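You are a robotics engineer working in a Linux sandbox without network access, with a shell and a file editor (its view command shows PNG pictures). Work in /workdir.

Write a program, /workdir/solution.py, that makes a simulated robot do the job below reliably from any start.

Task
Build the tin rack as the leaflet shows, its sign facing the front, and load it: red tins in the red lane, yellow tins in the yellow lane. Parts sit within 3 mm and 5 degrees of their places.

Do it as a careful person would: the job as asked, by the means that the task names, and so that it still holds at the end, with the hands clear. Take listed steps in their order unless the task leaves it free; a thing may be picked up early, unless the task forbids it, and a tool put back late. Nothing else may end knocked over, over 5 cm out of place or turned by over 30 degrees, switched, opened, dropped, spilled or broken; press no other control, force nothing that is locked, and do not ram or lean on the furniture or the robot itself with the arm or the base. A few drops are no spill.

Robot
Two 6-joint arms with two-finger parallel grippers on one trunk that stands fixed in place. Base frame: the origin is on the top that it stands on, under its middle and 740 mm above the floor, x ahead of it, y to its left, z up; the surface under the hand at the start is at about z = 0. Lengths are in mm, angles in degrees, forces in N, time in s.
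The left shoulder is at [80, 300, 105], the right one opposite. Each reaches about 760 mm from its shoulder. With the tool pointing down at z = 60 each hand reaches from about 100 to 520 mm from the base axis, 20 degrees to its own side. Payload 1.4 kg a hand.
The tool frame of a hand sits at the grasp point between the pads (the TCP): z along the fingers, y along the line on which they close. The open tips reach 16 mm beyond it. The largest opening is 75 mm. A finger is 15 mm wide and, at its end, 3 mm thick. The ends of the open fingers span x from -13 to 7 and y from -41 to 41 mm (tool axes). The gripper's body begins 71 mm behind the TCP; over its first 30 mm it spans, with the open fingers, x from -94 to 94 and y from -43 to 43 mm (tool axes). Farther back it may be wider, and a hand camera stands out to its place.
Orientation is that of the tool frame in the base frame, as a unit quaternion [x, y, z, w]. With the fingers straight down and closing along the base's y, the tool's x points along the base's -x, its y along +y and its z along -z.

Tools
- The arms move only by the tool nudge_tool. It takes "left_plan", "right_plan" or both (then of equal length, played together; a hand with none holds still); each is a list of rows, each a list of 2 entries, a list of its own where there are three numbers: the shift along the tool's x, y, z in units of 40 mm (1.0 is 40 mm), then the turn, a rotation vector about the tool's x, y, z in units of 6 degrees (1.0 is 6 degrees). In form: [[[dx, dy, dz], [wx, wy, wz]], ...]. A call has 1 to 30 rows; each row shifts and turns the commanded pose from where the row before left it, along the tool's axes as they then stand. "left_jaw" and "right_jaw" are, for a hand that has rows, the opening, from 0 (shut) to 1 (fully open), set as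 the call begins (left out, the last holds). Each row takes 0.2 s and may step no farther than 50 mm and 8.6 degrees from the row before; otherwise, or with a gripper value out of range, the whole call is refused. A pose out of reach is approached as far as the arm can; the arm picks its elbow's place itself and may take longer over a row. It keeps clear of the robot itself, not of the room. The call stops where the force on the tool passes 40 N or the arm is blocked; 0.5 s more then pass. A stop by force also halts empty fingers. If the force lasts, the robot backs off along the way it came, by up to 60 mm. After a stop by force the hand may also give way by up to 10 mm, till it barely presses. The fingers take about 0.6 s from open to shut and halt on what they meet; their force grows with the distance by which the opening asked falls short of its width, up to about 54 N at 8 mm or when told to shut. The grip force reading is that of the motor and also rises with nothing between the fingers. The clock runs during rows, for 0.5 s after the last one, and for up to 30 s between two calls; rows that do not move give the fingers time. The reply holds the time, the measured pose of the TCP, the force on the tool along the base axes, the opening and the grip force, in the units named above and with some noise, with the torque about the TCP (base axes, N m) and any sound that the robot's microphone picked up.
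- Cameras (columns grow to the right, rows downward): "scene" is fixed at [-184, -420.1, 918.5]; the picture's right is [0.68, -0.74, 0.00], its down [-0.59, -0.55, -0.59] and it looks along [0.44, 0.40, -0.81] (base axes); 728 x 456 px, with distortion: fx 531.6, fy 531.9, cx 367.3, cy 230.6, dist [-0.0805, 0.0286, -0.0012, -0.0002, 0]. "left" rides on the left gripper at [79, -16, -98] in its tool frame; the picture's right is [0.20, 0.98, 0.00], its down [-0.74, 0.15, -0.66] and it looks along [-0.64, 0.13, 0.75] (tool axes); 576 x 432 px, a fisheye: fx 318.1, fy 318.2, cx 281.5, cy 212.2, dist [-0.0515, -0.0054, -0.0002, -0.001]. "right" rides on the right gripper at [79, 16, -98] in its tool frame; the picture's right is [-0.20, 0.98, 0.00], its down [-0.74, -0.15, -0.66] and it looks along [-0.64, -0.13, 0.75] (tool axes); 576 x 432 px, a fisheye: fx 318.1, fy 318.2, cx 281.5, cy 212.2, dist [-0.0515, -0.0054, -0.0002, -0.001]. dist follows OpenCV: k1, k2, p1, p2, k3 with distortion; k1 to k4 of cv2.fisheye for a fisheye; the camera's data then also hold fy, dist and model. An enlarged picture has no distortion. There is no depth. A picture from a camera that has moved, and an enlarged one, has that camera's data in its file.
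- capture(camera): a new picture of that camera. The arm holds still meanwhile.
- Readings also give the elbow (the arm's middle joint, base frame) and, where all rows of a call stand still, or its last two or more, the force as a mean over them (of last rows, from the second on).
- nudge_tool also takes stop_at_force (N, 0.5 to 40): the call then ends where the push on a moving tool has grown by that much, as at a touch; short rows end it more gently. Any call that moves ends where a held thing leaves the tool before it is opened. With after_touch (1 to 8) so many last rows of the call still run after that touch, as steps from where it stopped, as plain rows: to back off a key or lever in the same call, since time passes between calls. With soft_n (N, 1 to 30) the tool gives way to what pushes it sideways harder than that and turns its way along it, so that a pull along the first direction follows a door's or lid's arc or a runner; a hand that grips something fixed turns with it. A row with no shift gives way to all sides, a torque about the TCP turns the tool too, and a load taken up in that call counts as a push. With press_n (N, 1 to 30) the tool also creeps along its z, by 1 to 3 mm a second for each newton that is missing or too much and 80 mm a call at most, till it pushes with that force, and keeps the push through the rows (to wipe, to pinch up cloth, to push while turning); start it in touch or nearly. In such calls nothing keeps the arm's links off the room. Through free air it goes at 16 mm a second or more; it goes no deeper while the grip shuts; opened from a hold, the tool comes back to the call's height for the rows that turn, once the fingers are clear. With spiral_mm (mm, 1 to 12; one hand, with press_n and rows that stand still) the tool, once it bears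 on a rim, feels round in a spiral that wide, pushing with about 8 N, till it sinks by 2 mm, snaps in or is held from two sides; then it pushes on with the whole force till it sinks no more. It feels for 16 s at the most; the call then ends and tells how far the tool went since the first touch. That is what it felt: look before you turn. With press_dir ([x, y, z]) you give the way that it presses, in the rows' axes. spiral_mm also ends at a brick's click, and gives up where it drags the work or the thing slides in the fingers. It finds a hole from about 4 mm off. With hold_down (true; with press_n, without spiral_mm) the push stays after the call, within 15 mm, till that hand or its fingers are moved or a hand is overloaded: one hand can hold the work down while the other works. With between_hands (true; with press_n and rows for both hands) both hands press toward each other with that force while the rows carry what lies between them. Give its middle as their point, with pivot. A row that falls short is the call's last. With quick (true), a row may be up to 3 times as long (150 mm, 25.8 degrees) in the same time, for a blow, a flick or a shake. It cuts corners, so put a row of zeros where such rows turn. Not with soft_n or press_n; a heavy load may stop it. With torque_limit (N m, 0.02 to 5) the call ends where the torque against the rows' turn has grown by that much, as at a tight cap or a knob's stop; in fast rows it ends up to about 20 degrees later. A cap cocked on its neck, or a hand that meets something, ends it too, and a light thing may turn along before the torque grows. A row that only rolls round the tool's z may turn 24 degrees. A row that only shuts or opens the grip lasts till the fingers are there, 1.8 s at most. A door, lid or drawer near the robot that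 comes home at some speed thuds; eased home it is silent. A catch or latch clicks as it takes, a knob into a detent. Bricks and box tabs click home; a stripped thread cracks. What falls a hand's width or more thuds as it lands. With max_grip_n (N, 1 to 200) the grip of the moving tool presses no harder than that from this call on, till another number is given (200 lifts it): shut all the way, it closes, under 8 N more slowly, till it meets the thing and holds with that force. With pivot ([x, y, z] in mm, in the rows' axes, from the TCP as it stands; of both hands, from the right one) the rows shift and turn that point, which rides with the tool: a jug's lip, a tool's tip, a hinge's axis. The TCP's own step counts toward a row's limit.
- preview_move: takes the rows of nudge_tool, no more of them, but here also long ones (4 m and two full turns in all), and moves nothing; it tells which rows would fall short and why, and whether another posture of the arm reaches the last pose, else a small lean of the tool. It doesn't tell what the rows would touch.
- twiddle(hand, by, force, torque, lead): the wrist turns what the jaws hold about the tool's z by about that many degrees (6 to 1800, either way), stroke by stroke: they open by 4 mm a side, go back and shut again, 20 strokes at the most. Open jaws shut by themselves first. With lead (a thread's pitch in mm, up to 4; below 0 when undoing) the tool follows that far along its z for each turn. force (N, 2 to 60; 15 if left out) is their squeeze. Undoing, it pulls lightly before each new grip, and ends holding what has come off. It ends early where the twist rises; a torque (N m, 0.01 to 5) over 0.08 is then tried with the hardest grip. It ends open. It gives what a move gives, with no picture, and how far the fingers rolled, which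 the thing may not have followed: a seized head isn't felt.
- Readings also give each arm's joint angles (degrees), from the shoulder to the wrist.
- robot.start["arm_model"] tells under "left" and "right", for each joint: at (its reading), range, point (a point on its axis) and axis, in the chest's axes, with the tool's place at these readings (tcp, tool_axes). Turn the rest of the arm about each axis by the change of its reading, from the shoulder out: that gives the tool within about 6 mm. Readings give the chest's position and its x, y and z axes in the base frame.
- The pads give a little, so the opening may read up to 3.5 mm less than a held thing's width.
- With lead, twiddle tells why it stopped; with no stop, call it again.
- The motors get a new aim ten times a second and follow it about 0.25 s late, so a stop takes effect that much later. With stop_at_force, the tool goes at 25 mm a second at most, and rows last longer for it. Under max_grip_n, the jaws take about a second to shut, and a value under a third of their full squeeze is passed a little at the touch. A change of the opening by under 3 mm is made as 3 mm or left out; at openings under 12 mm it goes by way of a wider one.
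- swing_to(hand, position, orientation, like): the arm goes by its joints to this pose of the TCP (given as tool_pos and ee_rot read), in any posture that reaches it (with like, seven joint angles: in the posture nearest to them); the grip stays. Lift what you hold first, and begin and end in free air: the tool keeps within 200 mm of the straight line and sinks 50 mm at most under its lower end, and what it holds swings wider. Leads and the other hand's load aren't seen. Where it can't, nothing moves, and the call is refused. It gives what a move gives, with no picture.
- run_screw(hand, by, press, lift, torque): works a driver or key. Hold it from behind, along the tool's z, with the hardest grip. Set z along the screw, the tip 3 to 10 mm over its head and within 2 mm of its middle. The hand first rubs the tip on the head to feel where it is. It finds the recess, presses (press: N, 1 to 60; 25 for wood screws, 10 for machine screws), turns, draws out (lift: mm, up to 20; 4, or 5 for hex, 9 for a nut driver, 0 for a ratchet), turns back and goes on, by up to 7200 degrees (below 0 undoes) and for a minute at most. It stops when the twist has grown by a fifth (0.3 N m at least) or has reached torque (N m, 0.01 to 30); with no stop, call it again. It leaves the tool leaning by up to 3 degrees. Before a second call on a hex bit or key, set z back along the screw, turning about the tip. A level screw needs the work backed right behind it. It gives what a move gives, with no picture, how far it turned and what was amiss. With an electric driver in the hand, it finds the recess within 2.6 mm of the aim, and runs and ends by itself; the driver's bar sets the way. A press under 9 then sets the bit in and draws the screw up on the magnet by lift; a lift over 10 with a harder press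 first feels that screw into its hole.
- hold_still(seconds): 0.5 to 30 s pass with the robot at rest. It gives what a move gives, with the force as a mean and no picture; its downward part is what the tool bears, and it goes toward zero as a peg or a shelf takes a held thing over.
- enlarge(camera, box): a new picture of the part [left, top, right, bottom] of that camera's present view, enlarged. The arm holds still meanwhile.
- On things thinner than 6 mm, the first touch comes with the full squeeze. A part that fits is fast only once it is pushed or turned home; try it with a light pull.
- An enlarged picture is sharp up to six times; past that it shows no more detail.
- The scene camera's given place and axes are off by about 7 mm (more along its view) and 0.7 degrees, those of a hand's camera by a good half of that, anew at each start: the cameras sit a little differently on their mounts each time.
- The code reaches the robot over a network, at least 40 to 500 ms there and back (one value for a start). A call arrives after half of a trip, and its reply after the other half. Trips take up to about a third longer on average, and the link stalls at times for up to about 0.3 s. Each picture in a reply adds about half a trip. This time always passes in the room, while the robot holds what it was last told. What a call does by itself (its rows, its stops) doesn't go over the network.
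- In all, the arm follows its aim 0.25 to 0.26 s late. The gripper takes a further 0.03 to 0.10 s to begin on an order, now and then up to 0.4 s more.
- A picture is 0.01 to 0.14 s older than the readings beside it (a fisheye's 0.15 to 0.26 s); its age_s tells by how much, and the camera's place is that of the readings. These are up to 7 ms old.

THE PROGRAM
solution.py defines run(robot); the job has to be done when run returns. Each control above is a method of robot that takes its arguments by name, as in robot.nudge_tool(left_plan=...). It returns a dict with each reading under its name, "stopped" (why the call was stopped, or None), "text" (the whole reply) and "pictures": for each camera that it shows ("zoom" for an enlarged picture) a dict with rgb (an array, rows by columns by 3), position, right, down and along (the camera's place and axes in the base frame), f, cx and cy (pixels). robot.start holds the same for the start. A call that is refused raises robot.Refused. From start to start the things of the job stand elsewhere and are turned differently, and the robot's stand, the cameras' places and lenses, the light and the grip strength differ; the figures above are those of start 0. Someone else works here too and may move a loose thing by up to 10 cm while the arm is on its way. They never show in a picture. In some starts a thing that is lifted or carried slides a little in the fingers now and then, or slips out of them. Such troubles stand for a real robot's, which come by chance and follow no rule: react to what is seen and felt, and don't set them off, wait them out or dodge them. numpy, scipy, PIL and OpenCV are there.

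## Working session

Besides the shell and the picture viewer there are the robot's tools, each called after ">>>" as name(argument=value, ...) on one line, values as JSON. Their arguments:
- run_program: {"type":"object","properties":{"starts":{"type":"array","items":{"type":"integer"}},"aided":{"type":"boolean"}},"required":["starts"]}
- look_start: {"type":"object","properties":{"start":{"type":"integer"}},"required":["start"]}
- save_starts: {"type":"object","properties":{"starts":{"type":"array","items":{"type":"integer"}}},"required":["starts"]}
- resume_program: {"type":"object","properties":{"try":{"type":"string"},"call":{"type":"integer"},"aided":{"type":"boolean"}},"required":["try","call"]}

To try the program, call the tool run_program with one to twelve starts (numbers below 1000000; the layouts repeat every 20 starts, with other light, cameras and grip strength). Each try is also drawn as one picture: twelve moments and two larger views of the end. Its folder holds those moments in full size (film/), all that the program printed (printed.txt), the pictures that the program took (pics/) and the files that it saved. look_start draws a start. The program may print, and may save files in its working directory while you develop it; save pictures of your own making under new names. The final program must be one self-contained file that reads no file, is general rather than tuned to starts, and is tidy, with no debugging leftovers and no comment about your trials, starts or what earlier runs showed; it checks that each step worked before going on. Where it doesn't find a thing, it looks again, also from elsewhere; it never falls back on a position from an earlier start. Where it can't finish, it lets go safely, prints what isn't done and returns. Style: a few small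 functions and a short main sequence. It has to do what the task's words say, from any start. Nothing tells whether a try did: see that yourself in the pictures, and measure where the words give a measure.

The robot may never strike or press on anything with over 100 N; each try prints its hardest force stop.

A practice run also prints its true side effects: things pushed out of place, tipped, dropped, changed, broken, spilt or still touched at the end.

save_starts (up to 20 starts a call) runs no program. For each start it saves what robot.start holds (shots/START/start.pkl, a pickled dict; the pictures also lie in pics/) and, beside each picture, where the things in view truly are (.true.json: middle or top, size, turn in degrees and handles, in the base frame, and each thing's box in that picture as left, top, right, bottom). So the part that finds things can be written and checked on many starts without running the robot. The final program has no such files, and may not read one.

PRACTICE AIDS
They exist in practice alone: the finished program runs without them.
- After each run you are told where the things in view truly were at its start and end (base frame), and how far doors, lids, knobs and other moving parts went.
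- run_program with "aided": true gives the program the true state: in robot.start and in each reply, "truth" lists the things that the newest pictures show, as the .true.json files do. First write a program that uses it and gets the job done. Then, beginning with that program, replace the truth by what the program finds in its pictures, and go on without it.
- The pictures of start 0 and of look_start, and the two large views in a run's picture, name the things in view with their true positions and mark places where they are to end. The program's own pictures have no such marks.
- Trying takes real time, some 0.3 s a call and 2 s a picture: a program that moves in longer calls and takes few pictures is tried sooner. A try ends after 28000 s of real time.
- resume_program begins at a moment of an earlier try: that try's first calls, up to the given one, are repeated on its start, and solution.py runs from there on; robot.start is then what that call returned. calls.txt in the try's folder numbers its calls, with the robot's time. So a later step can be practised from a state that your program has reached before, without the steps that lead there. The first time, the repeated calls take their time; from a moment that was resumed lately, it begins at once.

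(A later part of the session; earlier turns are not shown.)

```bash
cd /workdir; cat src/i_job.py
```

```text
# ---------------------------------------------------------------- the job

ALONG = turn(Z, 90)
Step = namedtuple("Step", "arm part home seats")


def snug_step(arm, part, home, depth, rests=()):
    return Step(arm, part, home, [Seat(home, 0, depth)] + list(rests))


def tin_step(arm, tin, x, k):
    """Tin number k of a lane is let go a little uphill of where it will come to rest."""
    middle = TOP - 5 + (RAMP_LOW + RAMP_HIGH) / 2 + TIN_R * np.hypot(1, SLOPE)
    on_ramp = lambda y: shift(x, y, middle + SLOPE * (y - RAMP_Y))
    y = WALL_Y - NOTCH + 3 + TIN_R + k * 2 * TIN_R / np.hypot(1, SLOPE)
    releases = product([6.5], (0, 5, 10, 15, 20), [16]) if k == 2 else product((14, 22, 32), (0, 10), [1])
    depth = lambda y: TOP - 8 + np.interp(y - WALL_Y, (-66, 74), (LOW, HIGH)) + TIN_R - on_ramp(y)[2, 3]
    seats = [Seat(shift(z=high) @ on_ramp(y + spare) @ turn(X, roll), spare / 150, depth(y + spare) - high)
             for spare, roll, high in releases]
    return Step(arm, tin, on_ramp(y), seats)


def leaflet(world, ramps, walls, bars, sign, reds, yellows):
    """The steps in the leaflet's order, with the parts' places in the base's frame."""
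    left, right = world.arms
    rests = [Seat(shift(60, 0, TOP) @ turn(Z, yaw), 0.6 if 45 <= yaw <= 90 else 0.85)
             for yaw in (50, 65, 120, 135, -50, -65, -120, -135, 30, 150, -30, -150)]
    steps = [snug_step(right, ramp, shift(x, RAMP_Y, TOP - 5) @ ALONG, 5, rests) for ramp, x in zip(ramps, (-40, 40))]
    steps += [snug_step(left, wall, shift(x, WALL_Y, TOP - 8) @ ALONG, 8) for wall, x in zip(walls, (-PITCH, 0, PITCH))]
    steps += [snug_step(left, bar, shift(0, WALL_Y + y, TOP - 8 + top - 28), 28)
              for bar, y, top in zip(bars[::-1], (NOTCH, -NOTCH), (HIGH, LOW))]
    steps += [snug_step(left, sign, shift(0, SIGN_Y, TOP - 8), 8)]
    return steps + [tin_step(right, tin, x, k) for tins, x in ((reds, -40), (yellows, 40))
                    for k, tin in enumerate(sorted(tins, key=lambda tin: -tin.pose()[0, 3]))]


def turning_way(base, yaw, z, arm, tool):
    """The room to spare, and the poses by which the base is carried at a height, turned by yaw and set down."""
    start, obstacles = base.pose(), Obstacles(arm, [base, arm.other], floor=-99)
    here, homes = start[:2, 3], corners(range(285, 335, 15), start[1, 3] + np.arange(-100, 101, 5), [0])[:, :2]
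    at = lambda place, height, share: shift(*place, height) @ turn(Z, heading(start) + share * yaw)

    def room(way, enough=7):
        reach = min(room_of(arm.joints(T @ tool)) for T in way) - 4
        return min(2 * reach, min(obstacles.gap(T, BASE.rim) for T in way) - 7, enough) if reach > 0 else reach - 99

    def way_over(spot):
        way = [at(place, z, 0) for place in np.linspace(here, spot, 6)]
        way += [at(spot, z, share) for share in np.linspace(0, 1, 13)]
        return way + [at(place, z, 1) for place in np.linspace(spot, home, 6)]

    home = max(homes, key=lambda place: room([at(place, 0, 1)], 25) - abs(place[0] - 300) / 8 - abs(place[1] - 50) / 50)
    spots = product(range(200, 310, 20), home[1] + np.arange(-70, 71, 10))
    spot = max(spots, key=lambda place: room(way_over(place)[::3], 25))
    way = way_over(spot) + [at(home, height, 1) for height in np.linspace(z, -2, 5)]
    return room(way) - (z - 26) / 12, way, arm, tool


def turn_base(base):
    """Take the bare base by its middle rib and turn its front toward the robot, by a quarter turn or so at most."""
    wanted, options = wrap(-90 - heading(base.pose())), []
    tools = [shift(z=TOP + 10) @ turn(Z, side) @ DOWN for side in (90, -90)]
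    for yaw in (wanted, 0.87 * wanted) if abs(wanted) < 110 else (wanted / 2, wanted / 2 - 180 * np.sign(wanted)):
        if not options or max(options, key=first)[0] < -1.5:
            options += [turning_way(base, yaw, *how) for how in product((26, 38, 55, 75), base.world.arms, tools)]
    room, way, arm, tool = max(options, key=first)
    log("turn", round(room, 1), round(heading(way[-1])), way[8][:3, 3], way[-1][:3, 3], arm.side)
    if room < -7:
        raise Mishap("there is no room to turn the base")
    make_way(arm.other, base.pose()[:3, 3], way[8][:3, 3])
    pick(base, Grip(1, arm, np.eye(4), tool, None), way[0][2, 3] - base.pose()[2, 3])
    path = [arm.nearest(T @ inv(base.pose()) @ arm.pose()) for T in way[:1] * 4 + way]
    for i in range(0, len(path), 5):
        arm.swing(path[i:i + 5], touching=i + 5 >= len(path))
        log("base", vector_of(base.pose()), arm.sag)
    check_grip(arm, base)
    let_go(arm, base)
    base.put(way[-1] @ shift(z=2), ON_TABLE)
    base.known = False


def askew(base):
    return abs(wrap(heading(base.pose()) + 90)) > 22 or base.points()[:, 2].max() > TOP + 5.5


def guess_landing(step):
    """A part that was lost just over its seat, or over the place it came from, has most likely dropped in there."""
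    part, base = step.part, step.part.world.base
    if part.origin and not part.parent:
        for T, parent in (part.origin[1:], (base.pose() @ step.home, base)):
            if misfit(part, T)[0] < 20:
                part.put(T, (4, 1, 1, 1, 1, 1), parent)


def at_home(step):
    across, up = misfit(step.part, step.part.world.base.pose() @ step.home)
    log("home?", step.part.known, vector_of(inv(step.part.world.base.pose() @ step.home) @ step.part.pose()), round(across, 1), round(up, 1))
    loose = step.part.shape.round
    return step.part.parent is step.part.world.base and across < (12 if loose else 6) and up < (5 if loose else 2.7)


def look_over(world, parts, swing=0):
    """Measure some parts of the rack with both cameras."""
    base = world.base
    for arm in world.arms:
        look_at(arm, apply(base.pose(), (0, 0, 45)), 380, swing * np.sign(SHOULDER[arm.side][1]), 45)
    pictures = [arm.snap(np.vstack([part.points() for part in [base] + base.contents])) for arm in world.arms]
    world.see(base, *pictures, doubts=[(3, 3, 0, 0, 0, 2)])
    for part in parts:
        part.doubt((0.5, 1, 3, 2, 1.5, 0.5))
    return all([world.see(part, *pictures, least=0.7, doubts=[NUDGED]) for part in parts])


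def second_look(step):
    """Before a part that seems to sit wrong is touched again, measure it afresh from other sides."""
    part, base = step.part, step.part.world.base
    part.put(base.pose() @ step.home, (2, 0.3, 0.3, 0.3, 0.3, 0.3), base)
    part.known = False
    part.known = look_over(part.world, [part])
    log("NOTE second look", part.known)


def bring(step):
    """Take the step's part, unless a hand has it already, put it down and see where it has come to rest."""
    part, world = step.part, step.part.world
    if part.parent in world.arms:
        grip = held_grip(part, step.seats)
        if grip.ease < -0.8 or world.troubles % 4 == 3:
            return put_back(grip.arm)
        watch(part, grip)
    else:
        if part.shape is RAMP:
            tell_ends(step.arm, part)
        worthwhile = [seat for seat in step.seats if seat.depth or misfit(part, world.base.pose() @ seat.pose)[0] > 30]
        grip = choose_grip(step.arm, part, worthwhile)
        watch(part, grip)
        pick(part, grip)
    arm = grip.arm
    place(arm, part, grip.seat)
    if part.shape.round:
        part.put(world.base.pose() @ step.home, (1.5, 2, 1, 0.01, 1, 1), world.base)
    if grip.seat.depth:
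        part.known = behold(arm, part, [NUDGED])
        if not (part.shape.round or part.known and at_home(step)):
            second_look(step)
    else:
        part.put(world.base.pose() @ grip.seat.pose, (2, 2, 0.3, 0.2, 0.2, 1), world.base)


def back_off(world):
    """Note any load that is lost, and raise any hand that is close to something."""
    for arm in world.arms:
        if arm.load:
            with suppress(Mishap):
                check_grip(arm, arm.load)
        obstacles = Obstacles(arm)
        rise = 0 if world.base.known else 115 - apply(arm.pose(), obstacles.points)[:, 2].min()
        if rise > 0 or obstacles.gap(arm.pose()) < 12:
            arm.line(shift(z=max(rise, 30)) @ arm.pose())


def untangle(world):
    """Take empty hands to their own sides."""
    for arm in world.arms * 2:
        if not arm.load:
            with suppress(Mishap):
                make_way(arm)


def advance(step):
    """Do the next thing that the step needs. True once its part is seen in its place."""
    part, base = step.part, step.part.world.base
    if base.parent:
        put_back(base.parent)
    elif not base.known:
        find_again(base)
    elif askew(base) and not base.contents:
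        turn_base(base)
    elif not part.known:
        guess_landing(step)
        find_again(part)
    elif at_home(step):
        return True
    else:
        bring(step)
    return False


def do(step):
    """Work on a step till its part is seen in its place, starting over after each mishap."""
    world, troubled = step.part.world, None
    world.troubles = 0
    for _ in range(16):
        try:
            if troubled:
                back_off(world)
            if troubled and world.troubles % 2 == 0:
                untangle(world)
            if advance(step):
                return
            troubled = None
        except (Mishap, world.robot.Refused) as mishap:
            log("MISHAP", mishap); trouble(step, mishap)
            world.troubles, troubled = world.troubles + 1, mishap
    raise Mishap(troubled or f"the {step.part.shape.name} doesn't stay in its place")


def press(step):
    """Press a bar down with shut fingers, over the wall where it stands highest."""
    arm, bar = step.arm, step.part
    rise = lambda x: apply(inv(bar.world.base.pose() @ step.home) @ bar.pose(), (x, 0, 0))[2] - abs(x) / 40
    top = bar.pose() @ shift(max((-PITCH, 0, PITCH), key=rise), 0, 36)
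    make_way(arm.other, top[:3, 3])
    obstacles, options = Obstacles(arm, [bar]), []
    for yaw, tilt in product(range(0, 360, 45), range(-30, 31, 10)):
        T = top @ turn(Z, yaw) @ DOWN @ turn(Y, tilt) @ shift(z=-16)
        options.append((ease_of(obstacles, T, hand_shape(0).rim, 20) - abs(tilt) / 100, inv(bar.pose()) @ T))
    tool = max(options, key=first)[1]
    way = lambda: [arm.nearest(shift(z=height) @ bar.pose() @ tool) for height in np.arange(15, -26, -2.5)]
    travel(arm, way()[0], opening=0)
    bar.world.see(bar, arm.snap())
    arm.line(shift(z=15) @ bar.pose() @ tool)
    lower(arm, way())
    log("pressed", vector_of(inv(bar.pose() @ tool) @ arm.pose()))
    arm.line(shift(z=40) @ arm.pose())
    bar.put(bar.world.base.pose() @ step.home, (0.5, 1, 3, 2, 1.5, 0.5), bar.world.base)


def secure(steps):
    """Loading may lever a wall up, and a bar with it. Check the bars, and press them home if need be."""
    world = steps[0].part.world
    for swing in (0, 25, -25, 10, -10):
        with suppress(Mishap):
            if look_over(world, built(world, BAR), swing):
                high = [step for step in steps if step.part.shape is BAR and not at_home(step)]
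                if not high:
                    return
                press(high[-1])
    raise Mishap("the cross bars are not seen to sit right")


def withdraw(world):
    """Put back whatever is still held and take the hands clear."""
    for arm in world.arms * 2:
        with suppress(Mishap, world.robot.Refused):
            back_off(world)
            if arm.load:
                put_back(arm)
            travel(arm, arm.park)


def run(robot):
    world, undone = World(robot), ["everything"]
    try:
        steps = leaflet(world, *survey(world))
        undone = [step.part.shape.name for step in steps] + ["the last check"]
        for step in steps:
            do(step)
            undone.pop(0)
        secure(steps)
        print("The rack is built and loaded.")
    except (Mishap, robot.Refused) as mishap:
        print(f"Stopped because {mishap}. Not done: {', '.join(undone)}.")
    withdraw(world)
```

```bash
cd /workdir; cat src/h_grip.py
```

```text
# ---------------------------------------------------------------- taking and placing

UPRIGHT = [np.eye(4)]
LEANING = [shift(z=17) @ turn(X, lean) @ shift(z=abs(lean) / 4 - 17) for lean in (0, -8, 8, -16, 16)]
ROLLED = [turn(Z, yaw) @ turn(X, roll) for yaw in (0, 180) for roll in range(-30, 31, 10)]

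# Where along a part the fingers may go, how high their tips stay and which turns of the part serve as well;
# how high it may stand and still count as in; how far its leading corner is tilted, sunk and pushed along.
Handling = namedtuple("Handling", "offsets tips twins slack dip bite push")
HANDLING = {WALL: Handling((5, -10, 20), 25, UPRIGHT, 4, 3, 7.5, 4),
            RAMP: Handling((12, 25, 0), 8.5, LEANING, 3, 0, 5, 0),
            BAR: Handling((-36, -26, -16, 16, 26, 36), 15, TWO_WAYS, 5, 0, 8, 0),
            SIGN: Handling((-36, -26, -16, 16, 26, 36), 15, UPRIGHT, 4, 5, 7.5, 4.5),
            **{tin: Handling((0, -6, 6, -12, 12), -17, ROLLED, 14, 12, 8, 5.5) for tin in TINS.values()}}
SLID = (5, 0, 10, 0, 4, 0), (10, 0, 15, 0, 20, 0)
PECKS = [(0, 0)] + [(1.5 * n * x, 1.2 * n * y) for n in (1, 2) for x, y in ((1, 1), (-1, -1), (1, -1), (-1, 1))]
STRIDE = 4

# A pose in the base's frame where a part may be let go, how deep it lies, and which end goes in first.
Seat = namedtuple("Seat", "pose cost depth end", defaults=(0, 1))
Grip = namedtuple("Grip", "ease arm twin tool seat")


def ease_of(obstacles, T, points, rise):
    """From 0 (just possible) to 1, how well the tool can be at T, rise from there and move along its fingers."""
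    room = lambda U: room_of(obstacles.arm.joints(U))
    free = (min(room(T), room(shift(z=rise) @ T), room(T @ shift(z=-55)) + 15) - 3) / 8
    if free < 0:
        return free
    return min(free, (min(obstacles.gap(T @ shift(z=-back), points) for back in (0, 20, 45)) - 0.5) / 4, 1)


def best_seat(obstacles, part, tool, seats):
    """How easy the easiest of the seats is with the tool at this pose on the part, and that seat."""
    points, base = hand_shape(part.shape.thickness + 4.5).rim, part.world.base.pose()
    return max(((ease_of(obstacles, base @ seat.pose @ tool, points, seat.depth + 7) - seat.cost, seat)
                for seat in seats), key=first)


def grips(arm, part, seats):
    """Merits and grips that suit both where the part is and one of its seats. After a mishap they vary a little."""
    how, points = HANDLING[part.shape], hand_shape(part.shape.thickness + 18).rim
    here, there = Obstacles(arm, [arm.other]), Obstacles(arm, [arm.other, part])
    rng, variety = np.random.default_rng(arm.world.troubles), 0.07 * min(arm.world.troubles, 3)
    awkward = lambda twin: abs(twin[1, 2]) * (2 if part.shape is RAMP else 0.5)
    for x, tilt, side in product(how.offsets, range(-50, 51, 5), (0, 180)):
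        height = how.tips + 16 * np.cos(np.radians(tilt)) + (how.tips > 0) * 7 * abs(np.sin(np.radians(tilt)))
        tool = shift(x, 0, height) @ turn(Z, side) @ DOWN @ turn(Y, tilt)
        ease, twin = max(((ease_of(here, part.pose() @ twin @ tool, points, 12) - awkward(twin), twin)
                          for twin in how.twins), key=first)
        if ease > -0.5:
            other, seat = best_seat(there, part, tool, seats)
            cost = abs(tilt) / 100 + abs(x - max(how.offsets[0], 0)) / 100 + variety * rng.random()
            cost += (part.shape in (BAR, SIGN)) * inv(tool)[0, 3] / 300
            yield min(ease, other) + 0.2 * (ease + other) - cost, Grip(min(ease, other), arm, twin, tool, seat)


def choose_grip(arm, part, seats):
    """The best grip of this arm or, where that is poor, of the other one."""
    options = list(grips(arm, part, seats))
    if not options or max(options, key=first)[1].ease < 0.2:
        options += [(merit - 0.2, grip) for merit, grip in grips(arm.other, part, seats)]
    grip = max(options, key=first, default=(0, None))[1]
    if grip is None or grip.ease < -0.5:
        raise Mishap(f"there is no way to grip the {part.shape.name}")
    log("grip", part.shape.name, round(grip.ease, 2), grip.tool[:3, 3], grip.tool[:3, 2], grip.twin[1, :3], vector_of(grip.seat.pose), grip.arm.side)
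    return grip


def held_grip(part, seats):
    """The grip that a hand has on the part now, with the seat that suits it best."""
    arm, tool = part.parent, inv(part.pose()) @ part.parent.pose()
    ease, seat = best_seat(Obstacles(arm, [arm.other]), part, tool, seats)
    return Grip(ease + seat.cost, arm, np.eye(4), tool, seat)


def check_grip(arm, part):
    """The fingers' opening tells whether the part is still between them."""
    if abs(arm.opening + 1 - part.shape.thickness) > 2.6 or arm.opening < 0.8:
        if part.parent is arm:
            part.put(part.pose(), (3, 3, 8, 3, 3, 3))
        part.known = False
        arm.jaw(min(part.shape.thickness + 22, 73))
        raise Mishap(f"the {part.shape.name} is not between the fingers")


def release(arm, opening):
    arm.jaw(opening)
    arm.line(arm.pose() @ shift(z=-55))


def approach(part, grip):
    """Bring the open fingers round the part, looking on the way in that it is still there."""
    world, arm = part.world, grip.arm
    goal = lambda back: part.pose() @ grip.twin @ grip.tool @ shift(z=-back)
    travel(arm, arm.nearest(goal(60)), opening=min(part.shape.thickness + 22, 73))
    doubts, sure = [] if part.parent is world.kit else [NUDGED], 0.8 - 0.1 * min(world.troubles, 2)
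    part.doubt((4 if part.shape.round else 1.5, 1.5, 0.5, 0, 0, 0.5))
    for back, least in ((22, 0.6), (0, 0.5)):
        picture = arm.snap()
        if not (world.see(part, picture, least=least, doubts=doubts) or world.see(part, picture, sure=sure)):
            part.known = False
            raise Mishap(f"the {part.shape.name} is not where it was")
        arm.line(goal(back), 12)


def draw_out(arm, part):
    """Draw a gripped plate up out of the rails of the parts board, or leave it there if it sticks."""
    start = arm.pose()
    arm.line(shift(z=22) @ start, 12, touching=True)
    log("rise", (arm.pose() - start)[:3, 3])
    if arm.pose()[2, 3] < start[2, 3] + 12:
        arm.line(start, 12, touching=True)
        release(arm, part.shape.thickness + 16)
        arm.world.kit.doubt(ON_TABLE)
        part.known = False
        raise Mishap(f"the {part.shape.name} sticks in its rails")


def pick(part, grip, lift=50):
    """Take the part and lift it clear."""
    arm = grip.arm
    approach(part, grip)
    arm.jaw(0)
    check_grip(arm, part)
    start = arm.pose()
    off = vector_of(inv(part.pose() @ grip.twin @ grip.tool) @ start) * (1, 0, 1, 0, 1, 0)
    if part.parent is part.world.kit:
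        draw_out(arm, part)
    part.origin = start, part.pose(), part.parent
    part.put(arm.pose() @ inv(grip.tool @ pose_of(off)), (2, 0.6, 2, 0.7, 1.5, 0.7), arm)
    arm.line(shift(z=lift) @ start, 12)
    check_grip(arm, part)


def blur_of(lens, camera, shape, T, solids):
    """How unsure, in mm, a picture from that camera pose would leave a shape at T."""
    M = inv(camera) @ T
    others = [(inv(camera) @ U, planes, margin) for U, planes, margin in solids if planes is not shape.solids[0]]
    edges = seen_edges(lens, shape, M, others)
    J = edge_motion(lens, M, edges)[3] * np.linalg.norm(M[:3, 3]) / 300 if len(edges) else np.zeros((0, 6))
    return np.sqrt(np.trace(inv(J.T @ J + 0.1 * np.eye(6))))


def view_cost(part, grip, T):
    """A function that tells how poorly the free arm, at given joint readings, would watch the part held at T."""
    world, arm, eye, hand = part.world, grip.arm, grip.arm.other, hand_shape(part.shape.thickness)
    working, berth = limbs(arm.side, joints_for(arm.side, T @ grip.tool)[0]), 60 + 20 * min(world.troubles, 3)
    others = [other for other in world.parts if other.known and other is not part]
    solids = [(other.pose(), planes, 0.0) for other in others for planes in other.shape.solids]
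    solids += [(T @ grip.tool, planes, 1.5) for planes in hand.solids]
    solids += [(np.eye(4), planes, 0.0) for planes in working]
    ends = [np.vstack([apply(shift(z=z) @ U @ grip.tool, hand.rim) for z in (0, 70)])
            for U in (T, part.pose() @ grip.twin)]
    busy = [hull(np.vstack(ends))] + [hull(points) for points in ends] + working

    def cost(q):
        pose = eye.pose_at(q)
        gaps = [(apply(pose, eye.shape.rim) @ planes[:, :3].T + planes[:, 3]).max(1).min() for planes in busy]
        if min(gaps[1:]) < berth:
            return 99 + berth - min(gaps[1:])
        hiding = solids + [(pose, planes, 1.5) for planes in hand_shape(75).solids]
        blur = sum(blur_of(eye.lens, pose @ eye.mount, shape, U, hiding)
                   for shape, U in ((part.shape, T), (BASE, world.base.pose())))
        stale = world.troubles > 0 and np.linalg.norm((pose @ eye.mount - eye.camera())[:3, 3]) < 80
        return np.log(blur) + max(0, 100 - gaps[0]) / 40 + 0.5 * stale

    return cost


def watch(part, grip):
    """Bring the free hand out of the way, to where its camera will best see the rack and the part over its seat."""
    eye, base = grip.arm.other, part.world.base.pose()
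    T = shift(z=grip.seat.depth / 2) @ base @ grip.seat.pose
    if part.shape.round:
        return make_way(eye, T[:3, 3], part.pose()[:3, 3])
    point, cost = apply(base, (0, 0, 45)), view_cost(part, grip, T)
    options = [(cost(eye.q) - 0.15, eye.q)]
    for good, distance, aside in ((0.9, 390, 10), (1.7, 420, 28), (2, 480, 28)):
        if min(options, key=first)[0] > good:
            views = list(vantages(eye, point, distance, own_bearing(eye, point), 45, 55, 40, aside))
            options += [(cost(q) + extra / 10, q) for extra, q in views[::len(views) // 70 + 1]]
    best = min(options, key=first)[1]
    log("watch", round(np.exp(min(options, key=first)[0]), 2), best)
    if best is not eye.q:
        travel(eye, best, opening=75)


def built(world, *shapes):
    return [part for part in world.base.contents if part.shape in shapes]


def overlook(eye, part, own=False):
    """A picture of the rack and a part, by the hand that handles it or the watching one. It tells where the rack is."""
    world, base = eye.world, eye.world.base
    picture = eye.snap(None if own else np.vstack([base.points(), part.points()]))
    marks = built(world, WALL, BAR) if part.shape.round else built(world, WALL) if part.shape is BAR else []
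    seen = [world.see(base, picture, least=0.75) if own else world.see(base, picture, doubts=((3, 3, 0, 0, 0, 2),))]
    seen += [world.see(mark, picture, least=0.7, sure=0.85) for mark in marks]
    if not any(seen) and own == part.shape.round:
        base.known = False
        raise Mishap("the rack is not where it was")
    return picture


def behold(arm, part, doubts):
    """Measure a part against the rack: a tin by the arm's own camera, other parts by both arms' cameras."""
    eyes = (arm,) if part.shape.round else (arm.other, arm)
    return arm.world.see(part, *[overlook(eye, part, eye is arm) for eye in eyes], doubts=doubts)


def check_held(arm, part):
    check_grip(arm, part)
    part.doubt((1, 0, 1, 0, 0.7, 0))
    if not behold(arm, part, SLID):
        raise Mishap(f"the {part.shape.name} in the hand can't be made out")


def target(part, seat):
    """The seat's pose in the robot's frame; that of a bar or a tin is moved over as far as the walls lean."""
    base = part.world.base.pose()
    tops = [apply(inv(base) @ wall.pose(), (seat.pose[1, 3] - WALL_Y, 0, LOW))[0] for wall in built(part.world, WALL)]
    lean = np.mean(tops) if part.shape is BAR else np.median(tops) if part.shape.round else 0
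    return base @ shift(lean) @ seat.pose


def misfit(part, T):
    """How far any point of the part is from where it would be at the pose T: across, and upward."""
    off = part.points() - apply(T, part.shape.rim)
    return np.linalg.norm(off[:, :2], axis=1).max(), off[:, 2].max()


def way_down(arm, part, seat, offset=(0, 0), clearance=6):
    """Joint readings that take the held part from over its seat to a little below it.

    One corner dips in first and is pushed to its end of the seat; then the part is levelled.
    """
    how, rim, T = HANDLING[part.shape], part.shape.rim, target(part, seat) @ shift(*offset)
    corner = shift(*T[:3, 3]) @ turn(Z, heading(T)) @ shift(*rim[np.argmax(rim @ (seat.end, 0, -10))] * (1, 0, 1))
    tool, inside = inv(corner) @ T @ inv(part.pose()) @ arm.pose(), max(seat.depth - how.bite, 0)
    dip, push, level = seat.end * how.dip, seat.end * how.push, inside if inside > 1 or not seat.depth else -1.5
    short = -5.5 * np.sign(push)
    stages = np.array([(short, seat.depth + clearance, dip), (short, inside, dip), (push, inside, dip),
                       (push, level, 0), (0, level, 0), (0, -1.5, 0)])
    way = [stages[0]]
    for stage in stages[1:]:
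        way += list(np.linspace(way[-1], stage, STRIDE * int(abs(stage - way[-1]).max() / 14.4 + 0.99) + 1)[1:])
    return [arm.nearest(corner @ shift(along, 0, height) @ turn(Y, tilt) @ tool) for along, height, tilt in way]


def line_up(arm, part, seat, offset):
    """Hover with the part just over its seat till the cameras agree. Gives the way down from there."""
    way = way_down(arm, part, seat, offset)
    for _ in range(3):
        arm.hover(way[0])
        check_held(arm, part)
        better = way_down(arm, part, seat, offset)
        change = arm.apart(arm.q, better[0])
        log("change", round(change, 2))
        if change < 0.9 and arm.apart(way[0], better[0]) < 1.2:
            return way
        way = better
        if change < 3:
            break
    arm.hover(way[0])
    return way


def lower(arm, way, trail=2.0):
    """Go down by stages, urging the shoulder on where it trails. Stop where the load is caught."""
    free = arm.upthrust
    for i in range(1, len(way), STRIDE):
        stage, urge = way[i:i + STRIDE], np.zeros(6)
        arm.swing(stage, touching=True)
        while arm.above(stage[-1]) > trail:
            log("lag", round(arm.above(stage[-1]), 1), round(arm.above(arm.aim), 1), round(arm.upthrust - free, 1))
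            if arm.above(arm.aim) > 11 or arm.upthrust > free + 6:
                return
            urge[1] += 0.35
            arm.swing([stage[-1] + urge], touching=True)


def let_go(arm, part):
    part.put(part.pose(), (1.5, 1.5, 1.5, 1, 1, 0.7), None if part.shape is BASE else arm.world.base)
    release(arm, part.shape.thickness + (4.5 if part.shape.round else 10))


def put_back(arm):
    """Lower the load onto the place that it was taken from, and let go."""
    part, (tool, T, parent) = arm.load, arm.load.origin
    sunk = max(0, apply(T, part.shape.rim)[:, 2].min() - apply(tool, arm.load_points())[:, 2].min())
    way = [arm.nearest(shift(z=height) @ tool) for height in np.arange(50 + sunk, -3, -2.5)]
    travel(arm, way[0], 35)
    arm.hover(way[0])
    lower(arm, way)
    part.put(T, (5, 2, 1, 1, 1, 2), parent)
    part.known = False
    arm.jaw(part.shape.thickness + 3)
    release(arm, part.shape.thickness + 12)


def insert(arm, part, seat):
    """Try the seat, each time a little to another side, till the part is seen to be in."""
    slack = HANDLING[part.shape].slack
    for offset in PECKS:
        if held_grip(part, [seat]).ease < -0.8:
            raise Mishap(f"the {part.shape.name} has turned in the fingers")
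        for wall in built(arm.world, WALL):
            wall.doubt((0, 0, 0, 0.4, 0, 0))
        way = line_up(arm, part, seat, offset)
        log("entry", offset, vector_of(inv(shift(z=seat.depth) @ target(part, seat)) @ part.pose()), "lean", (inv(arm.world.base.pose() @ seat.pose) @ target(part, seat))[0, 3].round(1))
        lower(arm, way, max(2, slack / 2))
        log("felt", vector_of(inv(target(part, seat)) @ part.pose()), round(misfit(part, target(part, seat))[1], 1))
        arm.world.base.doubt((0.5, 0.5, 0, 0, 0, 0.2))
        if misfit(part, target(part, seat))[1] < slack + 2:
            check_held(arm, part)
            log("seen", vector_of(inv(target(part, seat)) @ part.pose()), round(misfit(part, target(part, seat))[1], 1))
            if misfit(part, target(part, seat))[1] < slack:
                return
    raise Mishap(f"the {part.shape.name} doesn't go in")


def place(arm, part, seat):
    """Carry the held part to its seat, put it in and let go."""
    over = lambda seat: way_down(arm, part, seat, clearance=25)[0]
    seat = max((seat._replace(end=end) for end in (1, -1)), key=lambda seat: room_of(over(seat)))
    travel(arm, over(seat), 35)
    check_held(arm, part)
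    if seat.depth:
        insert(arm, part, seat)
    else:
        arm.swing(way_down(arm, part, seat)[:-STRIDE], touching=True)
    let_go(arm, part)
```

```bash
cd /workdir; ls runs/047_start107 runs/047_start107/film runs/047_start111; ls runs/047_start107/pics | wc -l; cat runs/047_start107/printed.txt; tail -5 runs/047_start107/calls.txt; cat runs/047_start111/printed.txt; tail -5 runs/047_start111/calls.txt
```

```text
runs/047_start107:
calls.txt
film
film.png
pics
printed.txt
solution.py

runs/047_start107/film:
00_0s.png
01_37s.png
02_78s.png
03_103s.png
04_149s.png
05_210s.png
06_300s.png
07_414s.png
08_573s.png
09_671s.png
10_789s.png
11_901s.png

runs/047_start111:
calls.txt
film
film.png
pics
printed.txt
solution.py
314
The rack is built and loaded.
579 897.9 s nudge_tool
580 898.2 s preview_move
581 899.3 s nudge_tool
582 899.6 s preview_move
583 900.8 s nudge_tool
Stopped because the ramp can't be found. Not done: ramp, wall, wall, wall, cross bar, cross bar, sign, red tin, red tin, red tin, yellow tin, yellow tin, yellow tin, the last check.
753 3204.0 s nudge_tool
754 3204.2 s preview_move
755 3205.2 s nudge_tool
756 3205.4 s preview_move
757 3206.5 s nudge_tool
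```

```bash
cd /workdir; cat src/d_world.py src/g_look.py
```

```text
# ---------------------------------------------------------------- what is known of arms and parts

class World:
    """One Kalman filter over the arms' errors and the poses of the parts."""

    def __init__(self, robot):
        self.robot, self.x, self.P, self.parts, self.troubles = robot, np.zeros(0), np.zeros((0, 0)), [], 0
        self.left, self.right = Arm(self, "left"), Arm(self, "right")
        self.arms, self.surroundings = (self.left, self.right), standing_things()

    def unknowns(self, sigmas):
        index = len(self.x) + np.arange(len(sigmas))
        self.x, self.P = np.r_[self.x, np.zeros(len(sigmas))], block_diag(self.P, np.diag(np.square(sigmas)))
        return index

    def forget(self, index, keep, sigmas):
        """Keep only a share of what is known of some unknowns, and add new doubt."""
        keep = np.broadcast_to(keep, len(index))
        self.x[index] *= keep
        self.P[index] *= keep[:, None]
        self.P[:, index] *= keep
        self.P[index, index] += np.square(sigmas)

    def linearise(self, relation, index, x):
        M = relation(x)
        J = np.zeros((6, len(x)))
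        for i in index:
            J[:, i] = vector_of(inv(M) @ relation(x + 0.01 * (np.arange(len(x)) == i))) * 100
        return M, J

    def relation(self, eye, thing):
        index = np.unique(np.r_[eye.chain(), eye.mount_error, thing.chain()])
        return lambda x: inv(eye.camera(x)) @ thing.pose(x), index

    def expect(self, eye, thing):
        """The pose of a thing in a hand camera's frame, and its covariance."""
        M, J = self.linearise(*self.relation(eye, thing), self.x)
        return M, J @ self.P @ J.T + 1e-4 * np.eye(6)

    def learn(self, eye, thing, fit):
        damp = inv(np.eye(6) + fit.information @ FIT_FLOOR)
        H, g, x = damp @ fit.information, damp @ fit.gradient, self.x
        for _ in range(3):
            M, J = self.linearise(*self.relation(eye, thing), x)
            K = self.P @ J.T @ inv(np.eye(6) + H @ J @ self.P @ J.T)
            x = self.x + K @ (g - H @ (vector_of(inv(fit.pose) @ M) - J @ (x - self.x)))
        P = self.P - K @ H @ J @ self.P
        self.x, self.P = x, (P + P.T) / 2

    def blockers(self, eye, *things):
        """The solids that may hide some things from a camera, in that camera's frame."""
        to_camera = inv(eye.camera())
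        others = [other for other in self.parts + list(self.arms) if other not in things and other.known]
        margins = [1.5 if other in self.arms else 0.0 if other.shape is BASE else 0.8 for other in others]
        poses = [to_camera @ other.pose() for other in others]
        solids = [(T, planes, m) for other, T, m in zip(others, poses, margins) for planes in other.shape.solids]
        return solids + [(to_camera, planes, 0.0) for planes in eye.other.limbs()]

    def measure(self, thing, picture):
        return fit_shape(picture, thing.shape, *self.expect(picture.eye, thing), self.blockers(picture.eye, thing))

    def match(self, thing, picture, least, sure):
        """Fit a thing in a picture and learn from a sound fit. Gives whether it is sound, a score and its weight."""
        fit = self.measure(thing, picture)
        good = sound(fit, least, sure) and surprise(fit, *self.expect(picture.eye, thing)) < 30
        if good:
            self.learn(picture.eye, thing, fit)
        return good, (2 * fit.share + fit.support) / 3, min(fit.count, 50) + 1

    def see(self, thing, *pictures, least=0.6, doubts=(), sure=0.95):
        """Find a thing in pictures. If it fits poorly where expected, try each doubt and keep what fits best."""
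        x, P = self.x.copy(), self.P.copy()
        good, scores, weights = zip(*[self.match(thing, picture, least, sure) for picture in pictures])
        best = np.average(scores, weights=weights) + (0.05 if any(good) else 0), any(good), self.x, self.P
        for sigmas, (leading, *others) in product(doubts, permutations(range(len(pictures)))):
            if best[0] > 0.75 and best[1]:
                break
            self.x, self.P = x.copy(), P.copy()
            thing.doubt(sigmas)
            good, score, _ = self.match(thing, pictures[leading], max(least, 0.72), sure)
            if good:
                scores = [score] + [self.match(thing, pictures[i], least, sure)[1] for i in others]
                score = np.average(scores, weights=np.take(weights, [leading, *others]))
                log("doubt", sigmas, pictures[leading].eye.side, round(score, 2), "against", round(best[0], 2), best[1])
                best = max(best, (score, True, self.x, self.P), key=first)
        _, seen, self.x, self.P = best
        return seen


class Part:
    """A thing of the job. Its pose is kept relative to what carries it: the table, the base or a hand."""

    def __init__(self, world, shape):
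        self.world, self.shape, self.known, self.parent, self.anchor = world, shape, False, None, np.eye(4)
        self.error, self.origin = world.unknowns(np.ones(6)), None
        world.parts.append(self)

    @property
    def contents(self):
        return [part for part in self.world.parts if part.parent is self]

    def chain(self):
        return np.r_[self.error, self.parent.chain()] if self.parent else self.error

    def pose(self, x=None):
        x = self.world.x if x is None else x
        return (self.parent.pose(x) if self.parent else np.eye(4)) @ self.anchor @ pose_of(x[self.error])

    def points(self):
        return apply(self.pose(), self.shape.rim)

    def put(self, T, sigmas, parent=None):
        """Start afresh from the pose T in the robot's frame."""
        self.known, self.parent, self.anchor = True, parent, inv(parent.pose()) @ T if parent else T
        self.world.forget(self.error, 0, sigmas)

    def doubt(self, sigmas):
        self.world.forget(self.error, 1, sigmas)


# ---------------------------------------------------------------- finding things

ON_TABLE, NUDGED, LYING = (8, 8, 0.2, 0.05, 0.05, 4), (6, 6, 3, 3, 3, 5), (7, 7, 1, 0.01, 0.5, 5)
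TWO_WAYS = [np.eye(4), turn(Z, 180)]

# How a thing shows from above: coloured patches at a level, the least share of its edges that must match,
# the ways round that it may lie, and the heights at which it may rest, each with its doubts.
Looks = namedtuple("Looks", "patches level least ways rests")
LOOKS = {BASE: Looks([(0, 200, 244)], TOP, 0.86, TWO_WAYS + [turn(Z, yaw) @ shift(y=-18) for yaw in (90, 270)],
                     [(0, ON_TABLE), (12, (10, 10, 8, 5, 5, 5))]),
         KIT: Looks([(-23, 196, 12), (23, 196, 12)], 38, 0.76, [way @ shift(y=46) for way in TWO_WAYS],
                    [(0, ON_TABLE)]),
         RAMP: Looks([(0, 152, 36)], 24, 0.8, TWO_WAYS, [(4, (7, 7, 5, 3, 3, 5)), (TOP, (7, 7, 8, 8, 6, 5))]),
         **{tin: Looks([(0, 64, 52)], 42, 0.8, [np.eye(4)],
                       [(36, LYING), (TIN_R, LYING), (60, (7, 7, 12, 0.01, 8, 5))]) for tin in TINS.values()}}
TABLE_VIEWS = [(330, -200), (300, -380), (500, -330), (220, -150), (300, 60), (300, 300)]


def look_at(arm, point, distance, swing=0.0, steep=15.0):
    bearing = own_bearing(arm, point) + swing
    for spread, margin, share in ((20, 40, 1), (35, 25, 0.9), (70, 25, 0.8), (180, 20, 0.7)):
        for _, q in vantages(arm, point, share * distance, bearing, steep, spread, margin):
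            return travel(arm, q, opening=75)
    raise Mishap("no view of that place")


def own_bearing(arm, point):
    return np.degrees(np.arctan2(*(point - SHOULDER[arm.side])[1::-1]))


def locate(part, picture, guesses, grace=0.0):
    """Take the best fit from some guesses (pose, doubts) for a part, if it is a good one."""
    world, fits, before = part.world, [], (part.parent, part.anchor, part.world.x.copy(), part.world.P.copy())
    for guess in guesses:
        part.put(*guess)
        fits.append(world.measure(part, picture))
    fit, (T, sigmas) = max(zip(fits, guesses), key=lambda option: merit(option[0]))
    part.known = sound(fit, LOOKS[part.shape].least - grace) and fit.cover > 0.75
    if part.known:
        part.put(T, np.multiply(sigmas, (5, 5, 1, 1, 1, 3)))
        world.learn(picture.eye, part, fit)
    else:
        part.parent, part.anchor, world.x, world.P = before
    return part.known


def spot(parts, picture):
    """Find in one picture as many as show of some like parts that aren't known yet."""
    arm, world, shape = picture.eye, parts[0].world, parts[0].shape
    looks = LOOKS[shape]
    rests = looks.rests if world.troubles else looks.rests[:1]
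    for T in sightings(picture, arm.camera(), world.blockers(arm), shape.colour, looks.patches, looks.level):
        missing = [part for part in parts if not part.known]
        taken = [part for part in world.parts if part.known and part.shape is shape]
        on_leaflet = T[0, 3] > 500 and T[1, 3] > world.base.pose()[1, 3] - 215
        if missing and not on_leaflet and all(np.linalg.norm((part.pose() - T)[:2, 3]) > 30 for part in taken):
            guesses = [(T @ shift(z=level) @ way, sigmas) for level, sigmas in rests for way in looks.ways]
            locate(missing[0], picture, guesses)


def views(world, places, arm=None):
    """Pictures of the places from above, then again from other sides."""
    for swing, place in product((0, 50, -50), places):
        point, free = np.array([*place, 20.0]), [one for one in world.arms if not one.load]
        eye = arm or min(free, key=lambda one: np.linalg.norm(point - SHOULDER[one.side]))
        with suppress(Mishap):
            make_way(eye.other, point)
            look_at(eye, point, 400, swing)
            yield eye.snap()


def search(arm, groups, places):
    """Look round till all parts of the groups are found."""
    for picture in views(arm.world, places, arm):
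        for parts in groups:
            if not all(part.known for part in parts):
                spot(parts, picture)
        if all(part.known for parts in groups for part in parts):
            return
    raise Mishap("not all the parts are found")


def study(arm, part, swings, distance=340.0):
    """Look at a part from several sides, which also tells the arm's errors."""
    for swing in swings:
        with suppress(Mishap):
            make_way(arm.other, part.pose()[:3, 3])
            look_at(arm, part.pose()[:3, 3], distance, swing, 28)
            arm.world.see(part, arm.snap())


def tell_ends(arm, ramp):
    """From above a ramp looks much the same either way round, so look at it from its side."""
    T = ramp.pose()
    make_way(arm.other, T[:3, 3])
    look_at(arm, T[:3, 3], 280, np.clip((heading(T) - own_bearing(arm, T[:3, 3])) % 180 - 90, -65, 65), 45)
    middle, normal = shift(z=(RAMP_LOW + RAMP_HIGH) / 2), np.array([-SLOPE, 0, 1]) / np.hypot(SLOPE, 1)
    guesses = [(T @ middle @ turn(normal, yaw) @ inv(middle), (4, 4, 4, 2, 3, 3)) for yaw in (0, 180)]
    if not locate(ramp, arm.snap(), guesses, 0.06 * min(arm.world.troubles, 3)):
        raise Mishap("the ramp is not where it was")
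    log("NOTE ends", round(wrap(heading(ramp.pose()) - heading(T))), vector_of(inv(turn(Z, heading(ramp.pose()))) @ ramp.pose())[2:5])


def make_way(arm, *points):
    """Take an arm out to its own side, if it is near one of the points."""
    side = np.sign(SHOULDER[arm.side][1])
    out = max([300] + [side * point[1] + 230 for point in points])
    if side * arm.pose()[1, 3] < out - 20:
        travel(arm, arm.nearest(shift(340, side * out, 170) @ DOWN))


def find_carrier(part, picture):
    """Find the base or the parts board, with all that stands in it, within a hand's width of where it was."""
    world, eye, whole = part.world, picture.eye, Shape(part.shape.name)
    pieces = [part] + part.contents
    for piece in pieces:
        whole.add(piece.shape, inv(part.pose()) @ piece.pose())
    cov, solids = np.diag(np.square((14, 14, 2, 0.4, 0.4, 4))), world.blockers(eye, *pieces)
    fits = []
    for offset in sorted(product(range(-80, 81, 40), repeat=2), key=np.linalg.norm):
        if not any(sound(fit, 0.85) for fit in fits):
            fits.append(fit_shape(picture, whole, inv(eye.camera()) @ part.pose() @ shift(*offset), cov, solids))
    fit = max(fits, key=merit)
    if sound(fit, 0.6):
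        T = eye.camera() @ fit.pose
        part.put(shift(*T[:2, 3]) @ turn(Z, heading(T)), ON_TABLE)
        world.learn(eye, part, fit)
    return sound(fit, 0.6)


def find_again(part):
    """Look for a part that has gone missing: where it was last, then all over the table."""
    world, last = part.world, part.pose()[:2, 3]
    places = [last] + sorted(np.array(TABLE_VIEWS), key=lambda place: np.linalg.norm(place - last))[:5]
    for i, picture in enumerate(views(world, places)):
        if i % len(places) == 0:
            if part.parent is world.kit:
                find_carrier(world.kit, picture)
            upright = part is world.base or part.parent is world.kit
            part.known = world.see(part, picture, least=0.7, doubts=[ON_TABLE if upright else NUDGED])
            if not part.known and part.contents:
                part.known = find_carrier(part, picture)
        if not part.known and part.shape in LOOKS:
            spot([part], picture)
        if part.known:
            return bound_table(world)
    raise Mishap(f"the {part.shape.name} can't be found")


def bound_table(world):
    """The leaflet stands somewhere behind the base and the red tins, and a basket beyond the parts board."""
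    backs = [part.pose()[0, 3] + 50 for part in world.parts if part.shape is TINS["red"]]
    world.leaflet[0] = max(world.leaflet[0], world.base.pose()[0, 3] + 130, *backs)
    basket = apply(world.kit.pose(), corners((-200, 200), (165, 500), (0, 100)))
    world.surroundings = standing_things(world.leaflet) + [hull(basket)]


def survey(world):
    """Find the base and all the parts."""
    left, right = world.arms
    for arm in world.arms:
        world.see(arm, arm.lens)
        arm.line(arm.pose() @ shift(60, 0, -35), 30)
    base, kit = Part(world, BASE), Part(world, KIT)
    world.base, world.kit = base, kit
    search(left, [[base]], [(320, 60), (330, -10), (330, 130)])
    study(left, base, (40, -40))
    search(left, [[kit]], [(x, base.pose()[1, 3] + y) for x, y in ((330, 290), (290, 260), (370, 320))])
    study(left, kit, (45,), 380)
    kit.shape, plates = BARE_BOARD, [Part(world, shape) for shape, _ in PLATES]
    for plate, (_, y) in zip(plates, PLATES):
        plate.put(kit.pose() @ shift(0, y, BOARD), (0.7, 0.3, 0.1, 0.3, 0.05, 0.2), kit)
    study(right, base, (0, -40, 40))
    ramps = [Part(world, RAMP) for _ in range(2)]
    reds, yellows = ([Part(world, TINS[colour]) for _ in range(3)] for colour in ("red", "yellow"))
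    search(right, [reds, yellows, ramps], TABLE_VIEWS[:4])
    world.leaflet = [450, base.pose()[1, 3]]
    bound_table(world)
    return ramps, plates[3:], plates[1:3], plates[0], reds, yellows
```

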